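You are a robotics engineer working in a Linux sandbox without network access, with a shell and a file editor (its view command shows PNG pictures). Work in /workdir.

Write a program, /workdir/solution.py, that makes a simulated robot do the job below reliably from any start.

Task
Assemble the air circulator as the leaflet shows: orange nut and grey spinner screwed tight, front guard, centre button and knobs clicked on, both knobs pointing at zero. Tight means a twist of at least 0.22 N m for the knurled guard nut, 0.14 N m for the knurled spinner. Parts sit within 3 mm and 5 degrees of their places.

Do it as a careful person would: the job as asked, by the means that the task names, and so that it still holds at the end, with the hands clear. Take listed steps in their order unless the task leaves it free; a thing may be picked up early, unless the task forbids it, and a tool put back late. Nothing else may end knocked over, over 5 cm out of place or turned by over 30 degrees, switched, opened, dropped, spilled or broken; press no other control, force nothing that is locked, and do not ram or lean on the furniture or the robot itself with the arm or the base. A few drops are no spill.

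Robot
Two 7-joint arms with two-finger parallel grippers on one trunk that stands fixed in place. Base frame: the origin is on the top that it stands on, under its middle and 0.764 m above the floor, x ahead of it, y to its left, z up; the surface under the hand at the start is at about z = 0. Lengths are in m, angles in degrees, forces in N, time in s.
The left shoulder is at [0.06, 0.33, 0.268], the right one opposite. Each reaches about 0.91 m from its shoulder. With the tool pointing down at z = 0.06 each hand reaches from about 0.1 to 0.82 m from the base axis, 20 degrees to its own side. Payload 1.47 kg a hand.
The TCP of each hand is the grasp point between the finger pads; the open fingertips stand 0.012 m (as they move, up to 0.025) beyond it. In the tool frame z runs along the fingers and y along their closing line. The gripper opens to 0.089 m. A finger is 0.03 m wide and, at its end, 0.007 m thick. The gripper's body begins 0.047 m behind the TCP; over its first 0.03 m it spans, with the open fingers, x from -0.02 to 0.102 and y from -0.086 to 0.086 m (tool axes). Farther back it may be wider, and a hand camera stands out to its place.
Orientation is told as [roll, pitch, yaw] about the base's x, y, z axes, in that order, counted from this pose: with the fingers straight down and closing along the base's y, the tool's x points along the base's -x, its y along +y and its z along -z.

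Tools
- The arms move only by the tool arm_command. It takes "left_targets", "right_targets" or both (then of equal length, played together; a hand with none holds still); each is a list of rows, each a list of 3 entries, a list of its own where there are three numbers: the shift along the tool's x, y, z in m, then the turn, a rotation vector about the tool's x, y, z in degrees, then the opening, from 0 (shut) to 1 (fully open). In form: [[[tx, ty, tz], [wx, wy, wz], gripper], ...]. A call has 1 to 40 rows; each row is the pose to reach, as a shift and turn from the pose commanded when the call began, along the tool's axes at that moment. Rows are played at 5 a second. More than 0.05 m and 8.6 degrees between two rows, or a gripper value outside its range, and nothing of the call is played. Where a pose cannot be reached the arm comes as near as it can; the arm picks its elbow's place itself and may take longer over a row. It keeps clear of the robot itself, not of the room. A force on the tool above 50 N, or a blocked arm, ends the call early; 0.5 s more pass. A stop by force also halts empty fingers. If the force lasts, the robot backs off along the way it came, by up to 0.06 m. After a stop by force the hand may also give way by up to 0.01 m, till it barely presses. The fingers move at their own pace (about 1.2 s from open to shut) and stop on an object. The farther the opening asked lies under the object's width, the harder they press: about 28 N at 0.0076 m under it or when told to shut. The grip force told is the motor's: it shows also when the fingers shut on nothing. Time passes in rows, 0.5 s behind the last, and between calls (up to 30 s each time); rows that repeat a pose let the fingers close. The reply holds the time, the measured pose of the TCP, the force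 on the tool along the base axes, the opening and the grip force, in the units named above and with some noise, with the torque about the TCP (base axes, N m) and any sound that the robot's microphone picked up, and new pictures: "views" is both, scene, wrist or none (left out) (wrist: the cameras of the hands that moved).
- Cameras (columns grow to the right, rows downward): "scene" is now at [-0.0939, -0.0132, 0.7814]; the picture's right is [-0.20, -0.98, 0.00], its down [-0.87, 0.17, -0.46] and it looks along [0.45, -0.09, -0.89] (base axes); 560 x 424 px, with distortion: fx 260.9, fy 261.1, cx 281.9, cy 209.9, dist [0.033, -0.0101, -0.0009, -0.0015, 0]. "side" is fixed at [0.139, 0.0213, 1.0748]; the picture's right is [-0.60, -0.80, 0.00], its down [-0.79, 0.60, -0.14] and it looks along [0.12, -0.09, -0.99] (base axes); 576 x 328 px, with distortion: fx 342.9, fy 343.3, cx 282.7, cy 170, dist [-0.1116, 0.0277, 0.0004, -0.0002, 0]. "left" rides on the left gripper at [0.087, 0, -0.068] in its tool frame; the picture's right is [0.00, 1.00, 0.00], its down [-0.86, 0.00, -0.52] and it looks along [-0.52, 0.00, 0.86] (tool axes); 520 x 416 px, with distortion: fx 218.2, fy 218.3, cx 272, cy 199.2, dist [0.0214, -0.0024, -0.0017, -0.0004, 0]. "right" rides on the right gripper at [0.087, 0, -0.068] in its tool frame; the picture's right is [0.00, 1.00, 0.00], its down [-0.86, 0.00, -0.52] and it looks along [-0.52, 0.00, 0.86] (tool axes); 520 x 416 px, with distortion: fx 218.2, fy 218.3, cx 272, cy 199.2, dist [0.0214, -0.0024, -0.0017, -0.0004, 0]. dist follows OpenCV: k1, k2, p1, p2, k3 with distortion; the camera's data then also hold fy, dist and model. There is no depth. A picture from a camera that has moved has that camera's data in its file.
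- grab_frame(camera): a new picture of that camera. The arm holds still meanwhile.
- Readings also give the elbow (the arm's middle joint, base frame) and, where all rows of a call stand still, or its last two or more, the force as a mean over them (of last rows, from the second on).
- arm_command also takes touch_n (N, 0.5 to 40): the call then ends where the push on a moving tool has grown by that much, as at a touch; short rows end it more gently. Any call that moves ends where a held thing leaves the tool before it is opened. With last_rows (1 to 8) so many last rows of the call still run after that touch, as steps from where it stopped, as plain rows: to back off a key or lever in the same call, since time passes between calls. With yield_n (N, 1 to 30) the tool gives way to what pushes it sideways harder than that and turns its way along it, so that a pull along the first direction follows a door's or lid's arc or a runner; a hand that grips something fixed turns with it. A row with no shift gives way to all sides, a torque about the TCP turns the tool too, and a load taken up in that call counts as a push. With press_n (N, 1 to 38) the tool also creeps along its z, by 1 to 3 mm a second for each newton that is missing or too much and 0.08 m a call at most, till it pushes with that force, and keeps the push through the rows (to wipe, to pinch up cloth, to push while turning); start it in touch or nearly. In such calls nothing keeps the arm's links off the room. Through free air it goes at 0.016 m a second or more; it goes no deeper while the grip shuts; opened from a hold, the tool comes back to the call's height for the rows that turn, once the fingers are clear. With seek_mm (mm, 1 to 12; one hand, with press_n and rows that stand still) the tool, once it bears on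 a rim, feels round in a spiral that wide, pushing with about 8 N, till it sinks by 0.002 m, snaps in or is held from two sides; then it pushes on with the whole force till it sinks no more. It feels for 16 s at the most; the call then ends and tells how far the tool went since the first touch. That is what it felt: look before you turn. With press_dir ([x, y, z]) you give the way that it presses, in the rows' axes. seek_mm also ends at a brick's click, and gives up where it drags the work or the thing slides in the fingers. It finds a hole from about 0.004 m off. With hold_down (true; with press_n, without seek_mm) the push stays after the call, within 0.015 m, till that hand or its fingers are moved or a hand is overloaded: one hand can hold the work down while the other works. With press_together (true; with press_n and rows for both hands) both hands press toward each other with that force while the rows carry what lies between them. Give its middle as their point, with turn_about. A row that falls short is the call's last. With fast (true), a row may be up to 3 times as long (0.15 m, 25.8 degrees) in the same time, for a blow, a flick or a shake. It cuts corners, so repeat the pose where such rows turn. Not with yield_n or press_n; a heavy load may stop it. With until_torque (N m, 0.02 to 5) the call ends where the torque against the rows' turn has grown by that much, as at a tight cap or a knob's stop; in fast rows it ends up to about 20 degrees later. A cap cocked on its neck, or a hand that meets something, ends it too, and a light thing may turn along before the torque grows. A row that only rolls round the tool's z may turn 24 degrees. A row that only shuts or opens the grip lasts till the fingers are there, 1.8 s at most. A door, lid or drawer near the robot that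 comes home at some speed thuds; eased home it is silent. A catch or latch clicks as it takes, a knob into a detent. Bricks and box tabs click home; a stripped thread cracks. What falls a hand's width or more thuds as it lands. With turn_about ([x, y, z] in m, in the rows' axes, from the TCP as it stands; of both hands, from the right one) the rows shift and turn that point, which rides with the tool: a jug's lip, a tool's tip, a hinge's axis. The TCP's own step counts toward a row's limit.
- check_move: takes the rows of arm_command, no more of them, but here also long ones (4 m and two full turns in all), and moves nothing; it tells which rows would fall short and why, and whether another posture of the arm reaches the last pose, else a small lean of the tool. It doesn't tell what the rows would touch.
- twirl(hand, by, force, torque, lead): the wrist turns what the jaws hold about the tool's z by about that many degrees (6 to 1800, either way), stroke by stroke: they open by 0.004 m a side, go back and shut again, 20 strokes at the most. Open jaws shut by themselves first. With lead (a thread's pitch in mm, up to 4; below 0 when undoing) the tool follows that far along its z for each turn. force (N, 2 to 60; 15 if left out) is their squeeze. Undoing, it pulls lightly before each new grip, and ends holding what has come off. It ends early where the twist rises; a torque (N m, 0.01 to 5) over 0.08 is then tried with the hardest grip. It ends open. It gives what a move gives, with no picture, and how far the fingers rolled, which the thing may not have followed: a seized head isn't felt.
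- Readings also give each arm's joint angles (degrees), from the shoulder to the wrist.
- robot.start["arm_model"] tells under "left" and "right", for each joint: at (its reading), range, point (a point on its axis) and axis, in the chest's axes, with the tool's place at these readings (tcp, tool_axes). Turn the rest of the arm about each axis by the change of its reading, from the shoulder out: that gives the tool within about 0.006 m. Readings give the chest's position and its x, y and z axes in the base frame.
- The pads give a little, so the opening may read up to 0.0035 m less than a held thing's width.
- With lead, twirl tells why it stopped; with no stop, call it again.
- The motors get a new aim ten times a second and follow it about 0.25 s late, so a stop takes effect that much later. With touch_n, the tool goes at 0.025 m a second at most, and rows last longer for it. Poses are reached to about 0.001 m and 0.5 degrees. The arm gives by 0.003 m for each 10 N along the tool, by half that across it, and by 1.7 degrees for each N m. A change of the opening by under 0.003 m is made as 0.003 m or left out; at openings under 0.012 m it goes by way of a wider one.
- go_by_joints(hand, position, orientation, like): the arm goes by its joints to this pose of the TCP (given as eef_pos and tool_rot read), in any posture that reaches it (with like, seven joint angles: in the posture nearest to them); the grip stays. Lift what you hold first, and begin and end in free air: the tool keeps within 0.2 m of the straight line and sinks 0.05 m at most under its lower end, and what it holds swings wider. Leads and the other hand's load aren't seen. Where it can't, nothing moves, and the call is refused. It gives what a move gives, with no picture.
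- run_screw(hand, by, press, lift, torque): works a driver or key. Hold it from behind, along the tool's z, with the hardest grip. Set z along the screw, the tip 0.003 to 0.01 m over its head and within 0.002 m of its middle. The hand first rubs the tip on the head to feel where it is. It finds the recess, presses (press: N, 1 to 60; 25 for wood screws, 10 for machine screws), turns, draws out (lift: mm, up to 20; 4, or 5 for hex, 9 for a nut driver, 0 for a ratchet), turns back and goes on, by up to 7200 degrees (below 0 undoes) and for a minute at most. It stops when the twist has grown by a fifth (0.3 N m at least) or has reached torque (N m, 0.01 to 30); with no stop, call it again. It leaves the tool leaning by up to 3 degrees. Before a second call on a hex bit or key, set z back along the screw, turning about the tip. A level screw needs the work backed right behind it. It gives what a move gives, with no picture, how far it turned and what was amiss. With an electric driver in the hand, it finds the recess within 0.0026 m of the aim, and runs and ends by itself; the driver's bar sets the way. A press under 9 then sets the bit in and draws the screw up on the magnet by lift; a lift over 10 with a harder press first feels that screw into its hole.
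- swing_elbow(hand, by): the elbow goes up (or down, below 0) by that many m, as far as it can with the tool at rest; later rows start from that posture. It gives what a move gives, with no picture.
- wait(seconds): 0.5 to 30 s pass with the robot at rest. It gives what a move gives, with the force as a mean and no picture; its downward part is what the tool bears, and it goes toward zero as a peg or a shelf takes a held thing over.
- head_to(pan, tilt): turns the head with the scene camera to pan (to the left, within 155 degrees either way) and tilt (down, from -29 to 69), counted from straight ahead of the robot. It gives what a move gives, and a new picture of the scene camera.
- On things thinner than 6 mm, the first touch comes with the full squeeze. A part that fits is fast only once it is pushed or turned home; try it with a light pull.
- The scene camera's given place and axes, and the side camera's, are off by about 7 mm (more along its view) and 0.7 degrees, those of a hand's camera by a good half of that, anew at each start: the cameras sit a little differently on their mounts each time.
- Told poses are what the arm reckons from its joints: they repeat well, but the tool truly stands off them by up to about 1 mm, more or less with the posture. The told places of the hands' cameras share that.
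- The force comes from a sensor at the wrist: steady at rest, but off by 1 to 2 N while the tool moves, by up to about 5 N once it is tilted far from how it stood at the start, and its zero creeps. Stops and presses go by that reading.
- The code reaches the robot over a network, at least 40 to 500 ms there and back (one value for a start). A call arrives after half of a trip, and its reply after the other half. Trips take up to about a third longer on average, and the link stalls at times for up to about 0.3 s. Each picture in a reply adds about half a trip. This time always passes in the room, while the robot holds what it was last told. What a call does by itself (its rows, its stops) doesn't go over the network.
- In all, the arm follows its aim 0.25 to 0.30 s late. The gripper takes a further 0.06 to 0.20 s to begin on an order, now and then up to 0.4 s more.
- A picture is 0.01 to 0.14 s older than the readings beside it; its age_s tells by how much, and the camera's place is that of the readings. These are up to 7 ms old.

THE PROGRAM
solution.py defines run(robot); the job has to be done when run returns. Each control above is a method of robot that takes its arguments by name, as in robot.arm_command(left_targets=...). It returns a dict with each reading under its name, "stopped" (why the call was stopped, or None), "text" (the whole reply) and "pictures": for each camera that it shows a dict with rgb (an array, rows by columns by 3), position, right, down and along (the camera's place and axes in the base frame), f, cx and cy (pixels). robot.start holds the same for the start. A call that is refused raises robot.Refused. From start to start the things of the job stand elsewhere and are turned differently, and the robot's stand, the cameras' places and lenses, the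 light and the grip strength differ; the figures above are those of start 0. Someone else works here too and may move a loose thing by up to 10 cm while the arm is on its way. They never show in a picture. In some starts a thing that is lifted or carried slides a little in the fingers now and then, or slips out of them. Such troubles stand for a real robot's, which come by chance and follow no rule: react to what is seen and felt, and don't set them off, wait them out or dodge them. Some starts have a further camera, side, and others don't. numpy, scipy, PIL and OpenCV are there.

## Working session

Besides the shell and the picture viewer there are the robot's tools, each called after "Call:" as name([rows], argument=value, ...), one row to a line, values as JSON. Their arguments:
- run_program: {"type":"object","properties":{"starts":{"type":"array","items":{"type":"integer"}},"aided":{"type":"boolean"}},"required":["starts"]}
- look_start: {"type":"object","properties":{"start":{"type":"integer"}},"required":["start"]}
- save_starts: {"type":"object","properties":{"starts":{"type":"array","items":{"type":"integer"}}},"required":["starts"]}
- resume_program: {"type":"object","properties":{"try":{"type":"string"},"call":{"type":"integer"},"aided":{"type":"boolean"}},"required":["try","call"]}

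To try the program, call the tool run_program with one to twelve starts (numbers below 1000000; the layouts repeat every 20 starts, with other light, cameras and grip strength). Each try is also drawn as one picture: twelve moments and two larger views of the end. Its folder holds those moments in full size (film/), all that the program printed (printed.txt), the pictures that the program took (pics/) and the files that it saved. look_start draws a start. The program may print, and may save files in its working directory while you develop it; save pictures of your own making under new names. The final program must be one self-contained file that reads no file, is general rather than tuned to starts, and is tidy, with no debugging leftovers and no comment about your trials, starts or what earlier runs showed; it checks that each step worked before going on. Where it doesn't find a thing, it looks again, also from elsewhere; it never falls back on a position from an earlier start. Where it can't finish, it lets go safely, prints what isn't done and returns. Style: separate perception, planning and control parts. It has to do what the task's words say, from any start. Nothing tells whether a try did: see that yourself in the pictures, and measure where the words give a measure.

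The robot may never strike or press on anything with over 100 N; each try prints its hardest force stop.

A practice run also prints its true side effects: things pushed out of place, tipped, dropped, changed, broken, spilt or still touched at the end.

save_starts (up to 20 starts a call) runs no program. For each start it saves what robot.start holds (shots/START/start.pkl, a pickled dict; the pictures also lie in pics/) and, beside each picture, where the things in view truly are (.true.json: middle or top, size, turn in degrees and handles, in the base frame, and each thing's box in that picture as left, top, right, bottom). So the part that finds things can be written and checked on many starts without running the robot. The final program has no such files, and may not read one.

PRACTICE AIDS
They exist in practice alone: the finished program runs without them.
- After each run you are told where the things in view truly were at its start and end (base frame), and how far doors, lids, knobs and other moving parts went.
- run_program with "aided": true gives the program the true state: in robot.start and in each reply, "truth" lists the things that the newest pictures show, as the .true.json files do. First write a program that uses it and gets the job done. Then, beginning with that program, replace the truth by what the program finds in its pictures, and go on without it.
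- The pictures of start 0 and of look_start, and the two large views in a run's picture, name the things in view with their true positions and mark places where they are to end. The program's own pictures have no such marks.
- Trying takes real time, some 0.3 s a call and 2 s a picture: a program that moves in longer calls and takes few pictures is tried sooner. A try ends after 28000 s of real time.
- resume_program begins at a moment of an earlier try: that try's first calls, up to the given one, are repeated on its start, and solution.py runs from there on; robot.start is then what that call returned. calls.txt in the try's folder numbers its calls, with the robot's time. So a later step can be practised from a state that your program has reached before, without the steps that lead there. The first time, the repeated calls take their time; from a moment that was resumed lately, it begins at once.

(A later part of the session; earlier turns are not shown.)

```bash
cd /workdir && cat src/52_workplace.py src/20_kit.py
```

```text
class Workplace:
    """Moves the hands clear of things, and keeps the scene up to date by looking."""

    def __init__(self, robot):
        self.robot = robot
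        self.hands = [Hand(robot, Arm(robot.start, side)) for side in ("left", "right")]
        self.working = self.hands[0]
        self.scene = Scene()
        self.planner = Planner([hand.arm for hand in self.hands], self.scene)

    @property
    def idle(self):
        return next(hand for hand in self.hands if hand is not self.working)

    def outfit(self, hand):
        """Points on a hand and on what it holds, and the obstacles for them."""
        points = hand_points(max(hand.opening, hand.gap), hand.grip)
        return points, self.scene.solids(self.scene.held if hand.grip else None)

    def travel(self, hand, goal):
        """Goes to a pose; a steep lean is given up before the hand travels, and taken up after."""
        for pose in (hand.pose, goal):
            if pose.steep:
                sweep = [pose] + hand.arm.path(pose, replace(pose, lean=0.0))
                self.cross(hand, sweep[-1].at(self.planner.transit_height(sweep, *self.outfit(hand), pose.position[2])))
        self.cross(hand, goal)

    def cross(self, hand, goal):
        """Goes up, across and down to a pose; a part is carried no higher than it has to be."""
        poses = [hand.pose] + hand.arm.path(hand.pose, goal)
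        if hand.grip is not None:
            legs = [(end.position[2], end) for end in self.planner.low_way(poses, *self.outfit(hand))]
        else:
            lowest, blind = min(hand.position[2], goal.position[2]), self.scene.stand is None
            height = 0.32 if blind else self.planner.transit_height(poses, *self.outfit(hand), lowest)
            legs = [(max(height, hand.position[2]), goal.at(max(height, goal.position[2])))]
        for height, end in legs:
            hand.move(hand.pose.at(height), within=0.005, step=0.04)
            hand.swing(end)
        hand.move(goal)

    def park(self, hand):
        if hand.miss(hand.arm.parking()) > 0.02:
            self.travel(hand, hand.arm.parking())

    def use(self, arm):
        """The hand of this arm, with the other one out of its way."""
        self.working = next(hand for hand in self.hands if hand.arm is arm)
        self.park(self.idle)
        return self.working

    def look_from(self, hand, point, roll):
        """A view from over a point; empty fingers open wide for it."""
        self.use(hand.arm)
        pose, (points, solids) = self.planner.viewpoint(hand.arm, point, roll), self.outfit(hand)
        points = np.vstack([points, hand_points(FULL_OPENING)])
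        self.travel(hand, pose.at(self.planner.transit_height([pose], points, solids, point[2])))
        if hand.grip is None:
            hand.open(FULL_OPENING)
        return hand.look()

    def overview(self):
        """Finds the board and the stand roughly, with the head."""
        for hand in self.hands:
            self.park(hand)
        for pan, tilt in ((0.0, 62.0), (-25.0, 58.0), (25.0, 58.0), (0.0, 48.0)):
            view = View(self.robot.head_to(pan=pan, tilt=tilt)["pictures"]["scene"])
            board = find_board([view])
            found = search([view], STAND, board, least=0.3) if board else []
            if found:
                self.scene.board = replace(board, half=np.maximum(board.half, BOARD_HALF))
                self.scene.stand = replace(found[0], yaw=stand_bearing([view], found[0].position))
                return
        raise Trouble("the motor stand is nowhere to be seen")

    def calibrate(self, hand):
        """Finds how the hand's camera sits, from views of the stand from all sides."""
        views = []
        for roll, aside, z in ((-80, 0.08, 0.27), (-130, 0.0, 0.2), (-40, 0.0, 0.2),
                               (40, 0.0, 0.2), (130, 0.0, 0.2), (80, -0.08, 0.27)):
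            middle = self.scene.stand.to_base(np.array([-0.03, 0.0, z]))
            views.append(self.look_from(hand, middle + aside * unit(hand.arm.azimuth(middle) + 90.0), roll))
            if len(views) == 1:
                for found in recognise(views[0], STAND, around(self.scene.stand.position, 0.12), height=0.004):
                    self.scene.stand = replace(found, position=at_height(found.position, BOARD_TOP))
        stand = fit(views, STAND.outlines, self.scene.stand, yaw=3.0, mount=hand.mount)
        if stand.quality < 0.55:
            hand.mount[:] = 0.0
            return False
        self.scene.stand = stand
        return True

    def board_view(self, hand, ahead, aside, roll):
        point = self.scene.board.place.to_base(np.array([ahead, aside * np.sign(hand.arm.base[1]), 0.32]))
        return self.look_from(hand, point, wrap(self.scene.board.place.yaw + roll - hand.arm.azimuth(point)))

    def prepare(self):
        """Gets to know the cameras and the place of everything."""
        self.overview()
        views = []
        for hand in self.hands:
            if not any(self.calibrate(hand) for _ in range(3)):
                raise Trouble("the motor stand does not show clearly")
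            views.append(self.board_view(hand, 0.05, 0.19, 0.0))
        board = find_board(views)
        if board is not None and np.allclose(board.half, BOARD_HALF, atol=0.03):
            self.scene.board = board
        self.identify(views)
        self.survey()

    def sighting(self, views, item, area):
        """The best place in this area at which the views show a part like this item and no other item."""
        scene, part = self.scene, item.part
        others = [scene.target(other, 0.0) if other.mounted else other.place.position for other in scene.items
                  if other.part is part and other is not item and other.place is not None]
        found = [place for view in views for place in recognise(view, part, area, 2)
                 if all(level_distance(place.position, other) > part.radius for other in others)]
        best = max(found, key=lambda place: place.quality, default=None)
        return best and replace(best, yaw=scene.board.place.yaw)

    def identify(self, views):
        """Gives the loose items whose places are not known those that show on the board in these views."""
        for item in self.scene.loose():
            item.place = item.place or self.sighting(views, item, self.scene.board)

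    def tour(self):
        """Views of the board from more and more sides."""
        for spot in ((0.05, 0.19, 0), (0.0, 0.27, 60), (0.0, 0.10, -60), (-0.04, 0.25, -70), (0.08, 0.08, 50)):
            for hand in sorted(self.hands, key=lambda hand: hand.miss(hand.arm.parking()), reverse=True):
                yield self.board_view(hand, *spot)

    def survey(self):
        """Looks on till every loose item is found."""
        views = self.tour()
        while unseen := [item for item in self.scene.loose() if item.place is None]:
            view = next(views, None)
            if view is None:
                raise Trouble(f"the {unseen[0].part.name} is nowhere to be seen")
            self.identify([view])

    def look_round(self, point):
        """Views of a point from three sides, with the hand that gets there best."""
        hand = min(self.hands, key=lambda hand: abs(hand.arm.radius(point) - 0.35) - 0.1 * (hand is self.working))
        rolls = (-115.0, 0.0, 115.0) if hand.arm.roll(hand.pose) < 0.0 else (115.0, 0.0, -115.0)
        return [self.look_from(hand, point, roll) for roll in rolls]

    def attitude(self, views, item, point):
        """An item's place near a point: at rest on the ground, unless it shows much better otherwise; or None."""
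        scene, part = self.scene, item.part
        resting, free = examine(views, part, point, scene.ground(point)), examine(views, part, point)
        near = 0.012 + 0.6 * part.radius
        options = [(place.quality + bonus, place) for place, bonus in ((resting, 0.15), (free, 0.0))
                   if np.linalg.norm(part.middle(place) - point) < near and scene.admits(item, place)]
        return max(options, key=lambda option: option[0])[1] if options else None

    def guesses(self, views, item, ruled_out):
        """Places anywhere on the table, in any attitude, at which the views may show this item; the likeliest first."""
        part, scene, last = item.part, self.scene, item.place.position
        table = Area(Place(at_height(scene.board.place.position, 0.004), scene.board.place.yaw), scene.board.half + 0.2)
        places = [self.attitude(views, item, point) for point in blobs(views, part, table, 8)
                  if all(np.linalg.norm(point - middle) > 0.015 for middle in ruled_out)]
        return sorted((place for place in places if place is not None and place.quality > 0.4),
                      key=lambda place: level_distance(place.position, last) - 2.0 * scene.credit(item, place))

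    def sightings(self, item):
        """Places at which close views show a lost item, with the views: where it was, at the stand, anywhere."""
        part, last, views, ruled_out = item.part, item.place.position, [], []
        for more in (lambda: self.look_round(at_height(last, np.clip(last[2] + 0.15, 0.19, 0.3))),
                     lambda: self.look_round(at_height(self.scene.stand.position, 0.3)), self.tour):
            views += more()
            for guess in self.guesses(views, item, ruled_out)[:2]:
                ruled_out.append(part.middle(guess))
                before, item.place = item.place, guess
                close = self.look_round(item.middle + (0.12 + part.radius) * UP)
                item.place, place = before, self.attitude(close, item, ruled_out[-1])
                if place is not None and place.quality > 0.5:
                    yield place, close

    def find(self, item):
        """Looks for a lost item till it shows beyond doubt; failing that, takes the best that was seen."""
        part, last, found = item.part, item.place, []
        for place, views in self.sightings(item):
            found.append((self.scene.credit(item, place), place, views))
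            if found[-1][0] > 0.54:
                break
        if found:
            _, place, views = max(found, key=lambda sighting: sighting[0])
            if part.small and level_distance(place.position, self.scene.stand.position) < 0.12:
                self.follow_stand(views, 0.03)
            shift = np.linalg.norm(part.middle(place) - part.middle(last))
            still_on_side = shift < 0.015 and max(abs(last.tilt - 90.0), abs(place.tilt - 90.0)) < 20.0
            ends_alike = still_on_side or part in (NUT, ROTOR)
            item.place = part.turned_over(place) if ends_alike and place.axes[:, 2] @ last.axes[:, 2] < 0.0 else place
            item.face_down = part is ROTOR and blade_sweep(views, item.place) < 0.0
            item.lost, item.astray = False, not self.lies_ready(views, item) or item.astray and shift < 0.008

    def lies_ready(self, views, item):
        """Whether an item stands upright on its socket or in plain view on the board; if so, it is placed exactly."""
        part, place, scene = item.part, item.place, self.scene
        if scene.on_socket(item):
            item.place = Place(at_height(place.position, scene.target(item, part.rests)[2]))
            return True
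        if (place.tilt > 20.0 or abs(place.position[2] - BOARD_TOP) > 0.005
                or scene.board.inset(place.position) < 0.6 * part.radius):
            return False
        upright = Place(at_height(item.middle, BOARD_TOP))
        upright = fit(views, part.outlines, pull_in(views[-1], part.outlines, upright, 0.004))
        if upright.quality > 0.5:
            item.place = upright
        return upright.quality > 0.5

    def locate(self, hand, item):
        """Measures where a loose item is, from where the hand stands."""
        view, part = hand.look(), item.part
        place = fit([view], part.outlines, pull_in(view, part.outlines, item.place, 0.006))
        if place.quality < 0.5:
            place = self.sighting([view], item, around(item.place.position, 0.13))
            if place is None or self.scene.ground(place.position) != self.scene.ground(item.place.position):
                item.astray = True
                raise Trouble(f"the {part.name} is not where it was")
        yaw = pointer_bearing(view, place.position) if part is KNOB else item.place.yaw
        if yaw is None:
            item.astray = True
            raise Trouble("the knob's pointer does not show")
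        return replace(place, yaw=yaw)

    def stand_in(self, view, radius):
        """The stand as this view shows it, no farther than radius from where it was."""
        scene, outlines = self.scene, self.scene.stand_outlines()
        guess = pull_in(view, outlines, scene.stand, radius)
        if radius > 0.05 and not scene.guarded:
            guess = next(iter(recognise(view, STAND, around(scene.stand.position, radius))), guess)
        stand = fit([view], outlines, guess, yaw=1e-3 if scene.guarded else 3.0)
        return replace(stand, position=at_height(stand.position, BOARD_TOP))

    def follow_stand(self, views, radius):
        """Takes the stand's place from the view that shows it best; tells whether one does."""
        stand = max((self.stand_in(view, radius) for view in views), key=lambda place: place.quality)
        if stand.quality > 0.42:
            self.scene.stand = stand
        return stand.quality > 0.42

    def inspect_stand(self, hand):
        """Measures where the stand is, and so that all on it sits right: from where the hand is, or from above."""
        above = at_height(self.scene.stand.position, 0.28)
        for view in chain([hand.look()], (self.look_from(hand, above, roll) for roll in (0.0, 90.0, -90.0))):
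            if hand.grip is not None:
                view.hide(hand.position + hand.grip.points() @ hand.axes.T)
            if self.follow_stand([view], 0.004) or self.follow_stand([view], 0.12):
                return
        raise Trouble("the motor stand does not show as it should")

    def shows_seated(self, view, item):
        """Whether the item's colours or its outlines show on its seat."""
        seat = Place(self.scene.target(item, item.part.seat))
        outlines = [outline for outline in item.part.outlines if not outline.hole]
        return bool(search([view], item.part, around(seat.position, 0.004), least=0.75)
                    or fit([view], outlines, pull_in(view, outlines, seat, 0.003)).quality > 0.4)


# ---------------------------------------------------------------------------------------------
# The kit. Each part's frame has its origin at the middle of its foot; the stand's lies under the
# shaft, with x pointing from the knobs to the motor, which is the way to the dials' zero.
# ---------------------------------------------------------------------------------------------

@dataclass(frozen=True)
class Outline:
    """A convex edge of a part; the channel is higher inside it (sense 1) or outside (sense -1)."""
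    points: np.ndarray
    channel: str
    contrast: float
    sense: float = 1.0
    hole: bool = False
    cover: np.ndarray = None    # corners of a body that may hide it

    def shifted(self, shift):
        return replace(self, points=self.points + shift)


@dataclass(frozen=True)
class Band:
    """A ring round a part's axis, and the shares of a colour there that count as none and as all."""
    colour: str
    z: float
    radii: tuple
    shares: tuple = (0.3, 1.0)


@dataclass(frozen=True)
class Edge:
    """The silhouette of some rings (radius, height) of a part."""
    colour: str
    profile: tuple
    face: int = 0        # it lies on the top (1) or on the foot (-1), and shows only where that is turned up
    kind: str = "rim"    # the colour lies inside a rim and round a hole; a bore is dark
    weight: float = 1.0


@dataclass(frozen=True)
class Looks:
    """How a part shows however it lies: as a blob of colour round a point on its axis, and by its edges."""
    middle: float    # height of that point over the foot
    radii: tuple     # within which the first edge's colour shows, and beyond which it does not
    edges: tuple


@dataclass(frozen=True, eq=False)
class Part:
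    name: str
    body: tuple              # cylinders (radius, bottom, top, perhaps a bore) that enclose it
    bands: tuple
    outlines: tuple
    looks: Looks = None
    width: float = 0.0       # between the fingers
    opening: float = 0.0     # of the fingers as they come down
    tips: float = 0.0        # height of the fingertips over the foot in the grip
    rim_grip: float = 0.0    # from the axis to the grip, if it is taken by its wall
    meets: float = 0.0       # height of its foot over the stand's where the two can first touch,
    rests: float = 0.0       # where it rests when put on loosely,
    seat: float = 0.0        # and where it is home
    click_top: float = 0.0   # for a push fit: height of the face to push on
    grip_push: float = 17.0  # and the hardest push that the grip on it bears
    lead: float = 0.0        # for a thread: its pitch in mm
    twist: float = 0.0       # and the torque to tighten it with, in N m

    @property
    def radius(self):
        return max(cylinder[0] for cylinder in self.body)

    @property
    def height(self):
        return max(cylinder[2] for cylinder in self.body)

    @property
    def colour(self):
        return self.looks.edges[0].colour

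    @property
    def lies_loose(self):
        return not self.lead and not self.click_top

    @property
    def small(self):
        """Whether it fits between the fingers as a whole."""
        return 2 * self.radius < FULL_OPENING

    @property
    def sides(self):
        """The sides of the hand on which its axis can lie in the grip."""
        return (1.0, -1.0) if self.rim_grip else (0.0,)

    def half_height(self, tilt):
        """The height of its middle where it touches the ground with this tilt."""
        return self.radius * abs(unit(tilt)[1]) + self.height / 2 * abs(unit(tilt)[0])

    def middle(self, place):
        return place.to_base(self.looks.middle * UP)

    def laid(self, spot, tilt, heading, yaw=0.0):
        """Its place where it rests on a spot, tilted this far toward a heading."""
        tip = tipping(tilt, heading)
        return Place(spot + self.half_height(tilt) * UP - tip.apply(self.height / 2 * UP), yaw, tip)

    def turned_over(self, place):
        return replace(place, position=place.to_base(self.height * UP), tip=place.tip * tipping(180.0, 0.0))

    def hull(self):
        return np.vstack([rings((radius, bottom), (radius, top))[::4] for radius, bottom, top, *_ in self.body])


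def rings(*profile):
    return np.array([r * unit(angle) + z * UP for r, z in profile for angle in range(0, 360, 5)])


def plate(back, front, side, corner, heights):
    centres = [(front - corner, side - corner), (back + corner, side - corner),
               (back + corner, corner - side), (front - corner, corner - side)]
    return np.array([at_height(centre, z) + corner * unit(90 * quarter + angle) for z in heights
                     for quarter, centre in enumerate(centres) for angle in range(0, 91, 10)])


BOARD_TOP, BOARD_HALF = 0.009, np.array([0.17, 0.38])
STAND_BACK, STAND_FRONT, STAND_SIDE, STAND_DECK = -0.1312, 0.055, 0.064, 0.028
PINS = (np.array([-0.1071, 0.0311, 0.0]), np.array([-0.1071, -0.0311, 0.0]))

STAND = Part(
    "stand", ((0.042, 0.0, 0.090), (0.0165, 0.090, 0.108), (0.005, 0.108, 0.146)),
    (Band("white", 0.107, (0.006, 0.014), (0.2, 0.9)), Band("teal", 0.09, (0.026, 0.036), (0.4, 1.0))),
    (Outline(plate(STAND_BACK, STAND_FRONT, STAND_SIDE, 0.023, (0.0238, 0.0128)), "cool", 0.08),
     Outline(rings((0.016, 0.1063), (0.0163, 0.090)), "red", 0.08)))
KNOB = Part(
    "knob", ((0.0135, 0.0, 0.017),),
    (Band("white", 0.016, (0.0, 0.011)), Band("wood", 0.012, (0.020, 0.026))),
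    (Outline(rings((0.0134, 0.0155), (0.0115, 0.017)), "pale", 0.15),),
    Looks(0.0085, (0.009, 0.019), (
        Edge("white", ((0.0134, 0.0), (0.0134, 0.0155), (0.0115, 0.017))), Edge("white", ((0.0128, 0.0165),), 1),
        Edge("white", ((0.0134, 0.0),), -1), Edge("white", ((0.0033, 0.0),), -1, "bore", 3.0))),
    width=0.0265, opening=0.050, tips=0.0025, meets=0.036, rests=0.0297, seat=0.0285, click_top=0.017,
    grip_push=0.0)
REAR_GUARD = Part(
    "rear guard", ((0.076, 0.0, 0.003), (0.0835, 0.003, 0.046, 0.077)),
    (Band("white", 0.003, (0.020, 0.031)), Band("wood", 0.0, (0.0, 0.012), (0.1, 0.8)),
     Band("white", 0.046, (0.078, 0.084), (0.1, 0.8)), Band("wood", 0.01, (0.040, 0.070), (-0.2, 0.3))),
    (Outline(rings((0.0175, 0.003)), "pale", 0.15, -1, True), Outline(rings((0.0337, 0.003)), "pale", 0.15),
     Outline(rings((0.0828, 0.046)), "pale", 0.15)),
    Looks(0.002, (0.033, 0.040), (
        Edge("white", ((0.0337, 0.0), (0.0337, 0.003))), Edge("white", ((0.0175, 0.002),), 0, "hole"),
        Edge("white", ((0.0828, 0.041), (0.0828, 0.046))))),
    width=0.0045, opening=0.030, tips=0.035, rim_grip=0.081, meets=0.146, rests=0.090, seat=0.090)
NUT = Part(
    "guard nut", ((0.026, 0.0, 0.012),),
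    (Band("orange", 0.012, (0.018, 0.025), (0.2, 1.0)), Band("orange", 0.012, (0.0, 0.010), (0.8, 0.0)),
     Band("orange", 0.012, (0.034, 0.040), (0.6, 0.0))),
    (Outline(rings((0.026, 0.012)), "warm", 0.05), Outline(rings((0.0168, 0.012)), "warm", 0.05, -1, True)),
    Looks(0.006, (0.026, 0.032), (
        Edge("orange", ((0.026, 0.0), (0.026, 0.012))), Edge("orange", ((0.0168, 0.012),), 1, "hole"),
        Edge("orange", ((0.0168, 0.0),), -1, "hole"))),
    width=0.052, opening=0.072, tips=0.002, meets=0.146, rests=0.100, seat=0.093, lead=1.2, twist=0.33)
ROTOR = Part(
    "rotor", ((0.067, 0.0, 0.019), (0.020, 0.0, 0.026)),
    (Band("blue", 0.026, (0.007, 0.019), (0.2, 1.0)), Band("blue", 0.015, (0.030, 0.055), (0.2, 0.7)),
     Band("blue", 0.015, (0.070, 0.082), (0.4, 0.0))),
    (Outline(rings((0.004, 0.026)), "pale", 0.15, -1, True), Outline(rings((0.0197, 0.026)), "pale", 0.08)),
    Looks(0.012, (0.060, 0.072), (
        Edge("blue", ((0.066, 0.013),), weight=0.5), Edge("blue", ((0.0197, 0.026),), 1),
        Edge("blue", ((0.004, 0.026),), 1, "hole", 5.0))),
    width=0.040, opening=0.060, tips=0.020, meets=0.146, rests=0.109, seat=0.109)
SPINNER = Part(
    "spinner", ((0.015, 0.0, 0.020),),
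    (Band("dark", 0.015, (0.0, 0.011)), Band("wood", 0.010, (0.022, 0.028))),
    (Outline(rings((0.015, 0.001), (0.0151, 0.012), (0.011, 0.0172), (0.005, 0.0195)), "red", 0.04, -1),),
    Looks(0.009, (0.010, 0.020), (
        Edge("dark", ((0.015, 0.0), (0.015, 0.012), (0.011, 0.0172), (0.005, 0.0195))),
        Edge("dark", ((0.0043, 0.0),), -1, "bore", 3.0))),
    width=0.0297, opening=0.055, tips=0.0055, meets=0.146, rests=0.140, seat=0.135, lead=1.0, twist=0.20)
FRONT_GUARD = Part(
    "front guard", ((0.0885, 0.0, 0.037), (0.024, 0.0, 0.048), (0.005, 0.0, 0.058)),
    (Band("white", 0.048, (0.0, 0.021)), Band("teal", 0.008, (0.080, 0.088), (0.05, 0.55)),
     Band("wood", 0.03, (0.045, 0.070), (-0.3, 0.25))),
    (Outline(rings((0.0239, 0.0475)), "pale", 0.1), Outline(rings((0.0877, 0.001), (0.0877, 0.011)), "warm", 0.05, -1)),
    Looks(0.046, (0.022, 0.030), (
        Edge("white", ((0.024, 0.038), (0.024, 0.048))), Edge("white", ((0.024, 0.048),), 1),
        Edge("teal", ((0.0877, 0.0), (0.0877, 0.011))))),
    width=0.048, opening=0.064, tips=0.038, meets=0.137, rests=0.130, seat=0.129, click_top=0.058,
    grip_push=38.0)
BUTTON = Part(
    "centre button", ((0.019, 0.0, 0.015),),
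    (Band("orange", 0.011, (0.0, 0.015)), Band("orange", 0.011, (0.026, 0.032), (0.5, 0.0))),
    (Outline(rings((0.0191, 0.0098), (0.011, 0.0135)), "warm", 0.05),),
    Looks(0.007, (0.012, 0.024), (
        Edge("orange", ((0.0191, 0.0), (0.0191, 0.0098), (0.011, 0.0135))),
        Edge("orange", ((0.005, 0.0),), -1, "bore", 3.0))),
    width=0.0375, opening=0.060, tips=0.0025, meets=0.187, rests=0.1795, seat=0.178, click_top=0.015)
```

```bash
cd /workdir && cat src/50_hand.py src/15_gripper.py; cat dev/hooks.py; cat dev/rs.py
```

```text
# ---------------------------------------------------------------------------------------------
# Control
# ---------------------------------------------------------------------------------------------

class Trouble(Exception):
    """A step did not work out."""
    patience = 5    # how often the same trouble is borne


class Slip(Trouble):
    """A part left the fingers."""
    patience = 12


class Refusal(Trouble):
    """The robot would not make a move."""


class Knock(Trouble):
    """A hand ran into something."""


class Hand:
    """One arm with its gripper and its camera."""

    def __init__(self, robot, arm):
        self.robot, self.arm, self.side = robot, arm, arm.side
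        self.reading = robot.start
        self.opening = FULL_OPENING     # as commanded
        self.grip = None                # how it holds what it holds
        self.dropped_at = None          # where that was when it slipped out
        self.mount = np.zeros(6)        # correction of the camera's place
        self.wood = None
        self.sounds = ""
        self.loaded = False

    def read(self, name):
        return np.array(self.reading[f"{self.side}_{name}"])

    @property
    def position(self):
        return self.read("eef_pos")

    @property
    def axes(self):
        return Rotation.from_euler("xyz", self.read("tool_rot"), degrees=True).as_matrix() @ FINGERS_DOWN

    @property
    def pose(self):
        camera_side, closing_line, _ = self.axes.T
        heading = wrap(bearing(closing_line) + 90.0)
        return Pose(self.position, heading, bearing([camera_side @ unit(heading), -camera_side[2]]))

    @property
    def gap(self):
        return float(self.read("finger_gap"))

    def call(self, tool, may_stop=False, **arguments):
        """Uses one of the robot's tools; tells whether it stopped early, where it may."""
        try:
            self.reading = getattr(self.robot, tool)(**arguments)
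        except self.robot.Refused as refused:
            raise Refusal(f"the {self.side} arm refused a move: {refused}") from refused
        self.sounds += " ".join(line for line in self.reading["text"].splitlines() if line.startswith("heard"))
        stopped = self.reading["stopped"] or ""
        emptied = "left the tool" in stopped
        if self.grip is not None and (emptied or self.gap < 0.2 * self.grip.part.width):
            lost, self.dropped_at, self.grip = self.grip.part, self.grip.place(self.pose), None
            raise Slip(f"the {lost.name} slipped out of the fingers")
        if stopped and not emptied and not may_stop:
            raise Knock(f"the {self.side} hand was {stopped}")
        return bool(stopped)

    def look(self):
        view = View(self.robot.grab_frame(camera=self.side)["pictures"][self.side], self.mount, self.wood)
        self.wood = view.wood
        for faces in finger_blocks(self.gap):
            view.hide(self.position + block_points(faces) @ self.axes.T)
        return view

    def rest(self, seconds=0.5):
        self.call("wait", seconds=seconds)

    def rows(self, goal, step):
        shift = self.axes.T @ (goal.position - self.position)
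        turn = Rotation.from_matrix(self.axes.T @ goal.axes).as_rotvec(degrees=True)
        count = int(np.ceil(max(np.linalg.norm(shift) / step, np.linalg.norm(turn) / 8.0, 1.0)))
        return [(share * shift, share * turn) for share in np.arange(1, count + 1) / count]

    def play(self, rows, **options):
        targets = [[list(map(float, shift)), list(map(float, turn)), self.opening / FULL_OPENING]
                   for shift, turn in rows]
        return self.call("arm_command", **{f"{self.side}_targets": targets}, **options)

    def stay(self, count=1, **options):
        return self.play([(np.zeros(3), np.zeros(3))] * count, **options)

    def open(self, opening):
        self.grip, before, self.opening = None, self.opening, min(opening, FULL_OPENING)
        if self.opening != before:
            self.stay()

    def shut(self):
        self.opening = 0.0
        self.stay()

    def miss(self, goal):
        """How far the tool is from a pose; a degree counts as a millimetre."""
        turn = Rotation.from_matrix(self.axes.T @ goal.axes).magnitude()
        return max(np.linalg.norm(goal.position - self.position), 0.001 * np.degrees(turn))

    def move(self, goal, within=0.003, step=0.025):
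        """Goes straight to a pose, and corrects till it is there."""
        for _ in range(3):
            if self.miss(goal) <= within:
                return
            self.play(self.rows(goal, step)[:40])
        if self.miss(goal) > max(within, 0.004):
            raise Trouble(f"the {self.side} hand cannot get to where it is needed")

    def swing(self, goal):
        """Goes round the arm's base to a pose, by its joints, so that the elbow stays up."""
        for pose in self.arm.path(self.pose, goal, 0.15, 80.0):
            joints, reached = self.arm.solve([pose])
            orientation = Rotation.from_matrix(pose.axes @ FINGERS_DOWN).as_euler("xyz", degrees=True)
            if reached[0]:
                with suppress(Refusal):
                    self.call("go_by_joints", hand=self.side, position=pose.position.tolist(),
                              orientation=orientation.tolist(), like=joints[0].tolist())
                    continue
            for between in self.arm.path(self.pose, pose, 0.15, 40.0):
                self.play(self.rows(between, 0.04))

    def feel(self, goal, way=-UP, step=0.002, force=3.0):
        """Lines up with a pose, then goes slowly this way toward it; tells whether it touched something."""
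        shift, turn = self.rows(goal, 1.0)[-1]
        way = self.axes.T @ way
        left = np.linspace(shift @ way, 0.0, int(np.clip(shift @ way / step, 1, 40)) + 1)[1:]
        return self.play([(shift - distance * way, turn) for distance in left], touch_n=force, may_stop=True)

    def holds_fast(self):
        """Tries what the fingers are shut on with a light pull, and goes back; tells whether it stayed."""
        start = self.pose
        fast = self.feel(start.shifted(0.006 * UP), UP)
        self.move(start, within=0.001)
        return fast

    def bear_on(self, goal):
        """Goes down onto something and at once a little farther, since a light thing wanders under a bare touch."""
        self.play(self.rows(goal.shifted(-0.003 * UP), 0.004), may_stop=True)

    def press(self, force):
        """Pushes straight down, giving way sideways."""
        self.stay(8, press_n=force, yield_n=1.0, press_dir=(-self.axes[2]).tolist(), may_stop=True)
        self.loaded = force > 1.0

    def settle(self, force):
        """Pushes till the tool sinks no more."""
        for _ in range(5):
            before = self.position[2]
            self.press(force)
            if before - self.position[2] < 0.0004:
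                return

    def ease(self):
        """Takes off the load of a push, so that the tool does not spring when it comes free."""
        if self.loaded:
            self.press(1.0)

    def press_till_click(self, forces, beyond=0):
        """Pushes harder and harder, then beyond that by some millimetres; tells whether it clicked."""
        for force in forces:
            if "snap" not in self.sounds:
                self.press(force)
        for _ in range(beyond):
            if "snap" not in self.sounds and not self.reading["stopped"]:
                self.play([(-0.001 * self.axes[2], np.zeros(3))] * 2, may_stop=True)
        self.ease()
        return "snap" in self.sounds

    def twirl(self, turns, lead, torque):
        """Screws on by up to so many turns; tells how many it made and whether the twist rose."""
        stopped = self.call("twirl", hand=self.side, by=360.0 * max(turns, -5.0), force=25.0, lead=lead,
                            torque=torque, may_stop=True)
        self.opening = self.gap
        return self.reading["fingers rolled"] / 360.0, stopped

    def twist(self):
        """The torque about the upright that the tool bears: the mean of the last reading and a new one."""
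        last = self.read("moment")[2]
        self.rest()
        return float(last + self.read("moment")[2]) / 2


# The gripper, in the tool frame.

FULL_OPENING = 0.089


def fingertip(opening):
    """How far the fingertips stand beyond the TCP; they swing on an arc as they shut."""
    return 0.055 * np.sqrt(1.0 - ((opening / 2 - 0.009) / 0.055) ** 2) - 0.030


# Blocks that enclose it, each as two end faces (z, x from, x to, y from, y to): the palm, the body,
# the wrist, the box on its back, the camera and the camera's rod.
BODY_BLOCKS = [((-0.047, -0.022, 0.022, -0.046, 0.046), (-0.075, -0.036, 0.036, -0.050, 0.050)),
               ((-0.075, -0.032, 0.032, -0.052, 0.052), (-0.200, -0.040, 0.040, -0.052, 0.052)),
               ((-0.200, -0.060, 0.060, -0.060, 0.060), (-0.300, -0.075, 0.075, -0.075, 0.075)),
               ((-0.082, -0.059, -0.030, -0.018, 0.018), (-0.122, -0.059, -0.030, -0.018, 0.018)),
               ((-0.060, 0.076, 0.102, -0.015, 0.015), (-0.105, 0.076, 0.114, -0.015, 0.015)),
               ((-0.090, 0.070, 0.090, -0.007, 0.007), (-0.130, 0.035, 0.055, -0.007, 0.007))]


def finger_blocks(opening):
    """The blocks of the palm and the fingers, which are those that the hand's camera sees."""
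    inner, tip = opening / 2, fingertip(opening)
    blocks = BODY_BLOCKS[:1]
    for side in (-1, 1):
        faces = [(z, -half, half, side * inner, side * (inner + thick)) for z, half, thick in
                 ((tip, 0.015, 0.007), (tip - 0.030, 0.016, 0.013), (tip - 0.050, 0.017, 0.040),
                  (-0.076, 0.017, 0.043))]
        blocks += zip(faces, faces[1:])
    return blocks


def block_points(block, spacing=1.0):
    """Points on the skin of a block."""
    def steps(start, end):
        return np.linspace(start, end, int(abs(np.subtract(end, start)).max() / spacing) + 2)

    points = []
    for layer, (z, x0, x1, y0, y1) in enumerate(steps(*block)):
        points += [(x, y, z) for x in steps(x0, x1) for y in steps(y0, y1)
                   if layer == 0 or x in (x0, x1) or y in (y0, y1)]
    return np.array(points)


# ---- development hooks ----
import pickle, sys, time, traceback, os
INJECT = {'knob': 0.5, 'rear guard': 0.3, 'guard nut': 0.4, 'rotor': 0.5, 'spinner': 0.7, 'front guard': 0.6, 'centre button': 0.8}; Stuck.patience = 0; UNTIL = None
np.set_printoptions(precision=4, suppress=True, linewidth=220)
_LOG = open('log.txt', 'w'); _N = [0, 0]; _CUR = {}
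def log(*a): print(*a, file=_LOG, flush=True)
_print = print
def print(*a, **k):
    _print(*a, **k)
    if 'file' not in k: log('>>>', *a)
_NAMES = set(dir(Assembly)) | {'find', 'look_round', 'shows_seated', 'calibrate', 'inspect_stand', 'locate', 'board_view', 'park', 'travel', 'feel', 'press', 'ease', 'bear_on'}
_NAMES -= {'run', 'advance'}
def _where():
    f = sys._getframe(2); names = []; it = None
    while f:
        n = f.f_code.co_name
        if n in _NAMES: names.append(n)
        if it is None and hasattr(f.f_locals.get('item'), 'part'): it = f.f_locals['item']
        f = f.f_back
    return (it.part.name.split()[0] if it else '-'), '.'.join(names[::-1][-3:])
_call = Hand.call
def call(self, tool, may_stop=False, **kw):
    w = _where(); _N[0] += 1
    try: return _call(self, tool, may_stop, **kw)
    except Refusal as e:
        log('   REFUSED', tool, e); raise
    finally:
        r = self.reading; rows = kw.get(self.side + '_targets')
        extra = [l[:110] for l in r['text'].split('\n') if not l.startswith(('clock', 'left_', 'right_', 'chest', 'head pan', 'left joints', 'right joints', 'taken', 'truth', 'stops so far'))]
        p = self.pose
        log(f"{r['clock']:6.1f} {self.side[0]} {w[0]}:{w[1]} {tool[:6]}{len(rows) if rows else ''}", kw.get('press_n', ''), p.position, f"h{p.heading:.1f} l{p.lean:.1f} F{self.read('contact_force').round(1)} Mz{self.read('moment')[2]} g{self.gap} q3 {self.read('joint angles')[2]:.0f}", *extra)
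Hand.call = call
class _Spy:
    def __init__(s, robot): s.r = robot; s.last = None; s.n = 0
    def __getattr__(s, k):
        f = getattr(s.r, k)
        if k in ('start', 'Refused'): return f
        def g(**kw):
            s.n += 1; r = f(**kw)
            if k == 'grab_frame': s.last = r
            return r
        return g
_look = Hand.look
def look(self):
    v = _look(self); w = _where(); _N[1] += 1
    d = dict(v.picture); d.update(hand=self.side, tcp=self.position, axes=self.axes, gap=self.gap, truth=self.robot.last.get('truth'), mount=self.mount.copy(),
                                  grip=None if self.grip is None else (self.grip.part.name, self.grip.lean, self.grip.foot, self.grip.turn), wood=v.wood)
    d['state'] = _state()
    name = f'{_N[1]:03d}_{w[0]}_{w[1].split(".")[-1]}.pkl'; pickle.dump(d, open(name, 'wb')); v.truth = d['truth']; _CUR['view'] = v
    for t in v.truth or []: _CUR.setdefault('truth', {})[t['name']] = t
    t = ''
    if self.grip is not None and d['truth']:
        T = _truth(self.grip.part, self.grip.place(self.pose).position)
        if T: t = f'held est-true {(self.grip.place(self.pose).position - T[0].position) * 1e3} tilt {T[1]} yaw {wrap(self.grip.place(self.pose).yaw - T[0].yaw):.1f}'
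    log('       look', name, t); return v
Hand.look = look
def _pl(p): return None if p is None else (p.position, p.yaw, p.tip.as_quat(), p.quality)
def _state():
    job = _JOB[0]; sc = job.scene
    return dict(stand=_pl(sc.stand), board=sc.board and (_pl(sc.board.place), sc.board.half), start={k: v for k, v in _JOB[1].items() if k != 'pictures'},
                held=None if sc.held is None else sc.items.index(sc.held), working=job.place.hands.index(job.place.working),
                items=[(_pl(i.place), i.lost, i.astray, i.turns, i.mounted) for i in sc.items], moves=[i.moves for i in sc.items],
                hands=[(h.mount.copy(), h.wood, h.opening) for h in job.place.hands])
def _unpl(p): return None if p is None else Place(p[0], p[1], Rotation.from_quat(p[2]), p[3])
def _restore(sc, st):
    sc.stand = _unpl(st['stand']); sc.board = Area(_unpl(st['board'][0]), st['board'][1]); sc.held = None if st['held'] is None else sc.items[st['held']]
    for i, s in zip(sc.items, st['items']): i.place = _unpl(s[0]); i.lost, i.astray, i.turns, i.mounted = s[1:]
_KEY = {'stand': 'motor', 'knob': 'knob', 'rear guard': 'rear fan', 'guard nut': 'nut', 'rotor': 'rotor', 'spinner': 'spinner', 'front guard': 'front fan', 'centre button': 'button'}
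def _truth(part, near):
    out = []
    for t in _CUR['view'].truth or []:
        if _KEY[part.name] in t['name']:
            y = t['yaw'] + 90; c = np.array(t['centre'])
            if part.name == 'stand': c = c + 0.038 * unit(y)
            if part.name == 'rotor': c = c + about_z(y) @ [0.0031, 0.0037, 0]
            out.append((Place(at_height(c, t['foot_top_z'][0]), y), t['tilt'], np.array(t['centre'])))
    return min(out, key=lambda p: level_distance(p[0].position, near), default=None)
def _report(tag, part, p):
    if p is None: return log('       ', tag, 'NONE')
    T = _truth(part, p.position)
    log('       ', tag, p.position, f'yaw {p.yaw:.1f} q{p.quality:.2f}', f'err {((p.position - T[0].position) * 1e3).round(1)} {wrap(p.yaw - T[0].yaw):.1f} tilt {T[1]}' if T else '')
def _stray(tag, part, p):
    c = p.to_base(part.height / 2 * UP); T = _truth(part, c)
    log('       ', tag, part.name, c, f'tilt {p.tilt:.0f} toward {bearing(p.axes[:, 2]):.0f} q{p.quality:.2f}', f'err {((c - T[2]) * 1e3).round(1)} true tilt {T[1]}' if T else 'not in view')
def _wrap(cls, name, after):
    f = getattr(cls, name)
    def g(self, *a, **k):
        r = f(self, *a, **k); after(self, r, *a); return r
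    g.__name__ = name; setattr(cls, name, g)
_examine = examine
def examine(views, part, *a):
    p = _examine(views, part, *a); _stray('EXAMINE', part, p); return p
_wrap(Workplace, 'locate', lambda s, r, hand, item, *a: _report('locate', item.part, r))
_wrap(Workplace, 'inspect_stand', lambda s, r, *a: _report('stand', STAND, s.scene.stand))
_wrap(Workplace, 'find', lambda s, r, item, *a: _stray(f'FOUND lost {item.lost} astray {item.astray}', item.part, item.place))
_wrap(Workplace, 'shows_seated', lambda s, r, *a: log('        seated', r))
_wrap(Workplace, 'calibrate', lambda s, r, hand: (_report('calibrated', STAND, s.scene.stand), log('        mount', hand.mount, r)))
_wrap(Workplace, 'identify', lambda s, r, *a: log('        items', [(i.part.name[:5], None if i.place is None else (i.place.position[:2].round(3).tolist(), round(i.place.quality, 2))) for i in s.scene.loose()]))
def _plan(p): return None if p is None else f'{p.arm.side} lean {p.grip.lean} swing {p.grip.swing} tilt {p.grip.tilt} open {p.opening:.3f} pick {p.pick_heading:.0f} put {p.put_heading:.0f} cost {p.cost:.1f}'
_wrap(Assembly, 'make_handy', lambda s, r, item: log('        PLAN', item.part.name, _plan(r)))
_wrap(Planner, 'relocation', lambda s, r, item: log('        RELOC', item.part.name, r and (round(r[0], 1), _plan(r[1]), r[2])))
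_put_on = Assembly.put_on
def put_on(self, hand, item, heading):
    if item.part in (KNOB, FRONT_GUARD): hand.look()
    return _put_on(self, hand, item, heading)
Assembly.put_on = put_on
_wrap(Assembly, 'close_on', lambda s, r, hand, *a: hand.look())
_advance = Assembly.advance
def advance(self, loose):
    n = self.place.robot.n; pickle.dump(_state(), open(f'state_{n}.pkl', 'wb')); log('        STATE', n)
    return _advance(self, loose)
Assembly.advance = advance
_travel = Workplace.travel
def travel(self, hand, goal):
    name = hand.grip and hand.grip.part.name
    if INJECT.get(name, 0) > 0 and sys._getframe(1).f_code.co_name == 'mount':
        rng = _JOB[2]; chance = INJECT[name]; INJECT[name] -= 1
        if rng.uniform() < chance:
            poses = [hand.pose] + hand.arm.path(hand.pose, goal); ends = self.planner.low_way(poses, *self.outfit(hand))
            p = poses[min(int(rng.uniform(0.2, 1.15) * len(poses)), len(poses) - 1)]
            p = p.at(self.planner.transit_height([p], *self.outfit(hand), 0.0) + rng.uniform(0, 0.04))
            p = replace(p, lean=float(np.clip(p.lean + rng.uniform(-15, 15), -26, 26))).shifted(0.015 * UP)
            _travel(self, hand, p); log('        INJECT', name)
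            grip = hand.grip; hand.open(grip.part.width + 0.01); hand.shut(); hand.dropped_at = grip.place(hand.pose)
            raise Slip(f'the {name} was dropped on purpose')
    return _travel(self, hand, goal)
Workplace.travel = travel
_JOB = []
_mount = Assembly.mount
def mount(self, item, plan):
    _mount(self, item, plan)
    if item.part.name == UNTIL: raise Stuck('far enough')
Assembly.mount = mount
_init = Assembly.__init__
def init(self, robot):
    if robot.start['clock'] < 5:
        _JOB.extend([self, robot.start, np.random.default_rng(int(abs(robot.start['left_eef_pos'][0]) * 1e4) + int(robot.start['pictures']['scene']['rgb'].sum()))]); return _init(self, robot)
    name = min(os.listdir('/workdir/dev/states'), key=lambda t: abs(float(t) - robot.start['clock'])); log('RESUME', name, robot.start['clock'])
    st = pickle.load(open('/workdir/dev/states/' + name, 'rb')); now = robot.start; robot.start = st['start']
    _JOB.extend([self, st['start'], np.random.default_rng(int(time.time()))]); _init(self, robot); _restore(self.scene, st)
    self.place.working = self.place.hands[st['working']]; self.place.prepare = lambda: None
    for h, s in zip(self.place.hands, st['hands']): h.mount, h.wood, h.opening = s; h.reading = now
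    robot.n = st['n']; INJECT.clear(); globals()['UNTIL'] = st.get('until')
Assembly.__init__ = init
_run = run
def run(robot):
    t0 = time.process_time(); t1 = time.time()
    try: _run(_Spy(robot))
    except Exception: log(traceback.format_exc()); raise
    finally: _print('cpu %.0f real %.0f calls %d looks %d' % (time.process_time() - t0, time.time() - t1, *_N))
# usage: rs.py RUN N [UNTIL] : prepares a resume from STATE N of that run
import sys,pickle
st=pickle.load(open(f'/workdir/runs/{sys.argv[1]}/state_{sys.argv[2]}.pkl','rb')); st['n']=int(sys.argv[2]); st['until']=(sys.argv[3:] or [None])[0]
t=[l.split()[1] for l in open(f'/workdir/runs/{sys.argv[1]}/calls.txt') if l.split()[0]==sys.argv[2]][0]
pickle.dump(st,open(f'/workdir/dev/states/{t}','wb')); print(t)
```

```bash
cd /workdir && ls runs/068_start415/pics | wc -l && ls runs/068_start415/pics | tail -30 | tr '\n' ' '; echo; cat dev/t_reloc.py; cat dev/t_cover.py; ls dev; head -c 1500 runs/068_start415/calls.txt
```

```text
610
944_right.json 944_right.png 947_right.json 947_right.png 949_right.json 949_right.png 952_right.json 952_right.png 955_right.json 955_right.png 957_right.json 957_right.png 960_right.json 960_right.png 963_right.json 963_right.png 965_right.json 965_right.png 968_right.json 968_right.png 971_right.json 971_right.png 973_right.json 973_right.png 976_right.json 976_right.png 979_right.json 979_right.png 998_right.json 998_right.png 
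# usage: t_reloc.py RUN STATE ITEM [x y z tilt toward] : why a relocation fails
_a=__import__('sys').argv; __name__='x'; exec(open('dev/t_find.py').read())
st=pickle.load(open(f'runs/{_a[1]}/state_{_a[2]}.pkl','rb')); W=workplace(st); sc=W.scene; P=W.planner; item=sc.items[int(_a[3])]; part=item.part; item.astray=True; item.lost=False
def pl(p): return None if p is None else f'{p.arm.side} lean {p.grip.lean} swing {p.grip.swing} tilt {p.grip.tilt} open {p.opening:.3f} pick {p.pick_heading:.0f} put {p.put_heading} cost {p.cost:.1f}'
print(part.name,item.place.position*1e3,item.place.tilt,'stand',sc.stand.position*1e3,sc.stand.yaw,'board',sc.board.place.position*1e3,sc.board.place.yaw)
solids=sc.solids(item); bottom = item.place.to_base(part.hull())[:, 2].min(); higher = [s for s in solids if s.top > bottom + 0.005]
for o in (part.opening,part.width+0.009): print(o,[pl(p) for p in P.picks(item,o,higher)][:3])
print('spots',np.array(P.spots_for(item))*1e3)
r=P.relocation(item); print(r and (r[0],pl(r[1]),r[2]*1e3)); b=sc.blocker(item); print('blocker',b and b.part.name)
import sys; A=sys.argv[1:]; sys.argv=sys.argv[:1]
exec(open('dev/t_plan.py').read().split("if __name__")[0])
def lying(part,xy,tilt,b,sc):
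    tip=tipping(tilt,b); mid=at_height(xy,sc.ground(at_height(xy,0))+part.half_height(tilt))
    return Place(mid-tip.apply(part.height/2*UP),tip=tip)
rng=np.random.default_rng(int(A[0])); res=Counter()
for n in range(int(A[1])):
    s=int(rng.integers(20)); st=pickle.load(open(f'shots/{s}/start.pkl','rb')); sc=scene_of(s); P=Planner([Arm(st,'left'),Arm(st,'right')],sc)
    k=int(rng.choice([0,1,3,5,5,7,7])); it=sc.items[k]; part=it.part
    for j in sc.items[:k]: j.mounted=True
    tilt=float(rng.choice([0,0,90,180])) if k!=3 else 0.
    while True:
        xy=sc.stand.position+rng.uniform(0.05,0.17)*unit(rng.uniform(0,360)); it.place=lying(part,xy,tilt,rng.uniform(0,360),sc); hull=it.place.to_base(part.hull())+0.0005*UP
        if min(so.distance(hull).min() for so in sc.solids(it))>0 and xy[0]>0.15 and min(so.distance(it.middle) for so in sc.solids(it))>0: break
    it.astray=True; solids=sc.solids(it); bottom=hull[:,2].min(); higher=[so for so in solids if so.top>bottom+0.005]; t0=time.time()
    tier=next((i for i,o in enumerate((part.opening,part.width+0.009)) if P.picks(it,o,higher)),None)
    b=sc.blocker(it); key='ok%d'%tier if tier is not None else 'blocker' if b else 'NONE'; res[key]+=1
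    if tier is None: print(n,s,part.name,k,tilt,(sc.stand.to_local(xy)[:2]*1e3).round(),'stand',(sc.stand.position[:2]*1e3).round(),round(sc.stand.yaw),b and b.part.name,'%.0fs'%(time.time()-t0),flush=True)
print(res)
cases.py
collect.py
crop.py
ctl1.py
dims.py
dims2.py
dims3.py
ed.py
hooks.py
lib.py
rs.py
shots.py
states
t_aim.py
t_cal.py
t_ch.py
t_cover.py
t_ex.py
t_false.py
t_find.py
t_fp.py
t_grip.py
t_guess.py
t_held.py
t_kpush.py
t_loc.py
t_plan.py
t_plan2.py
t_ptr.py
t_rec.py
t_reloc.py
t_search.py
t_seat.py
t_slip.py
t_st.py
t_stray.py
t_sum.py
v.py
v2.py
v3.py
v4.py
v5.py
x1.py
x_knob.py
x_push.py
x_push2.py
x_push3.py
x_push4.py
x_stiff.py
x_tight.py
x_tight2.py
1 2.0 s go_by_joints
2 3.1 s go_by_joints
3 4.4 s go_by_joints
4 5.7 s go_by_joints
5 7.7 s go_by_joints
6 8.8 s go_by_joints
7 10.1 s go_by_joints
8 11.3 s go_by_joints
9 12.2 s arm_command
10 13.8 s go_by_joints
11 15.6 s go_by_joints
12 17.3 s go_by_joints
13 18.6 s head_to
14 20.6 s go_by_joints
15 21.7 s go_by_joints
16 22.8 s go_by_joints
17 24.1 s go_by_joints
18 26.1 s go_by_joints
19 27.4 s go_by_joints
20 28.9 s go_by_joints
21 30.8 s go_by_joints
22 31.9 s go_by_joints
23 32.9 s arm_command
24 33.0 s grab_frame
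25 34.9 s go_by_joints
26 34.9 s grab_frame
27 36.7 s go_by_joints
28 39.2 s go_by_joints
29 39.2 s grab_frame
30 40.9 s go_by_joints
31 42.5 s go_by_joints
32 42.5 s grab_frame
33 44.3 s go_by_joints
34 46.0 s go_by_joints
35 46.1 s grab_frame
36 47.9 s go_by_joints
37 48.0 s grab_frame
38 49.6 s go_by_joints
39 50.9 s go_by_joints
40 52.8 s go_by_joints
41 52.8 s grab_frame
42 54.2 s go_by_joints
43 55.4 s go_by_joints
44 56.7 s go_by_joints
45 57.9 s go_by_joints
46 60.0 s go_by_joints
47 61.4 s go_by_joints
48 63.4 s go_by_joints
49 64.7 s go_by_joints
50 66.0 s go_by_joints
51 68.1 s go_by_joints
52 69.3 s go_by_joints
53 70.1 s arm_command
54 70.2 s grab_frame
55 72.9 s go_by_joints
56 72.9 s grab_frame
57 74.7 s go_by_joints
58 76.4 s go_by_joints
59 76.4 s grab_frame
60 78.9 s go_by_joints
61 78.9 s grab_frame
62 80.7 s go_by_joints
63 82.4 s go_by_joints
64 82.4 s grab_frame
65 84.3 s go_by_joints
66 84.3 s grab_frame
67 86.3 s go_by_joints
68 88.1 
```

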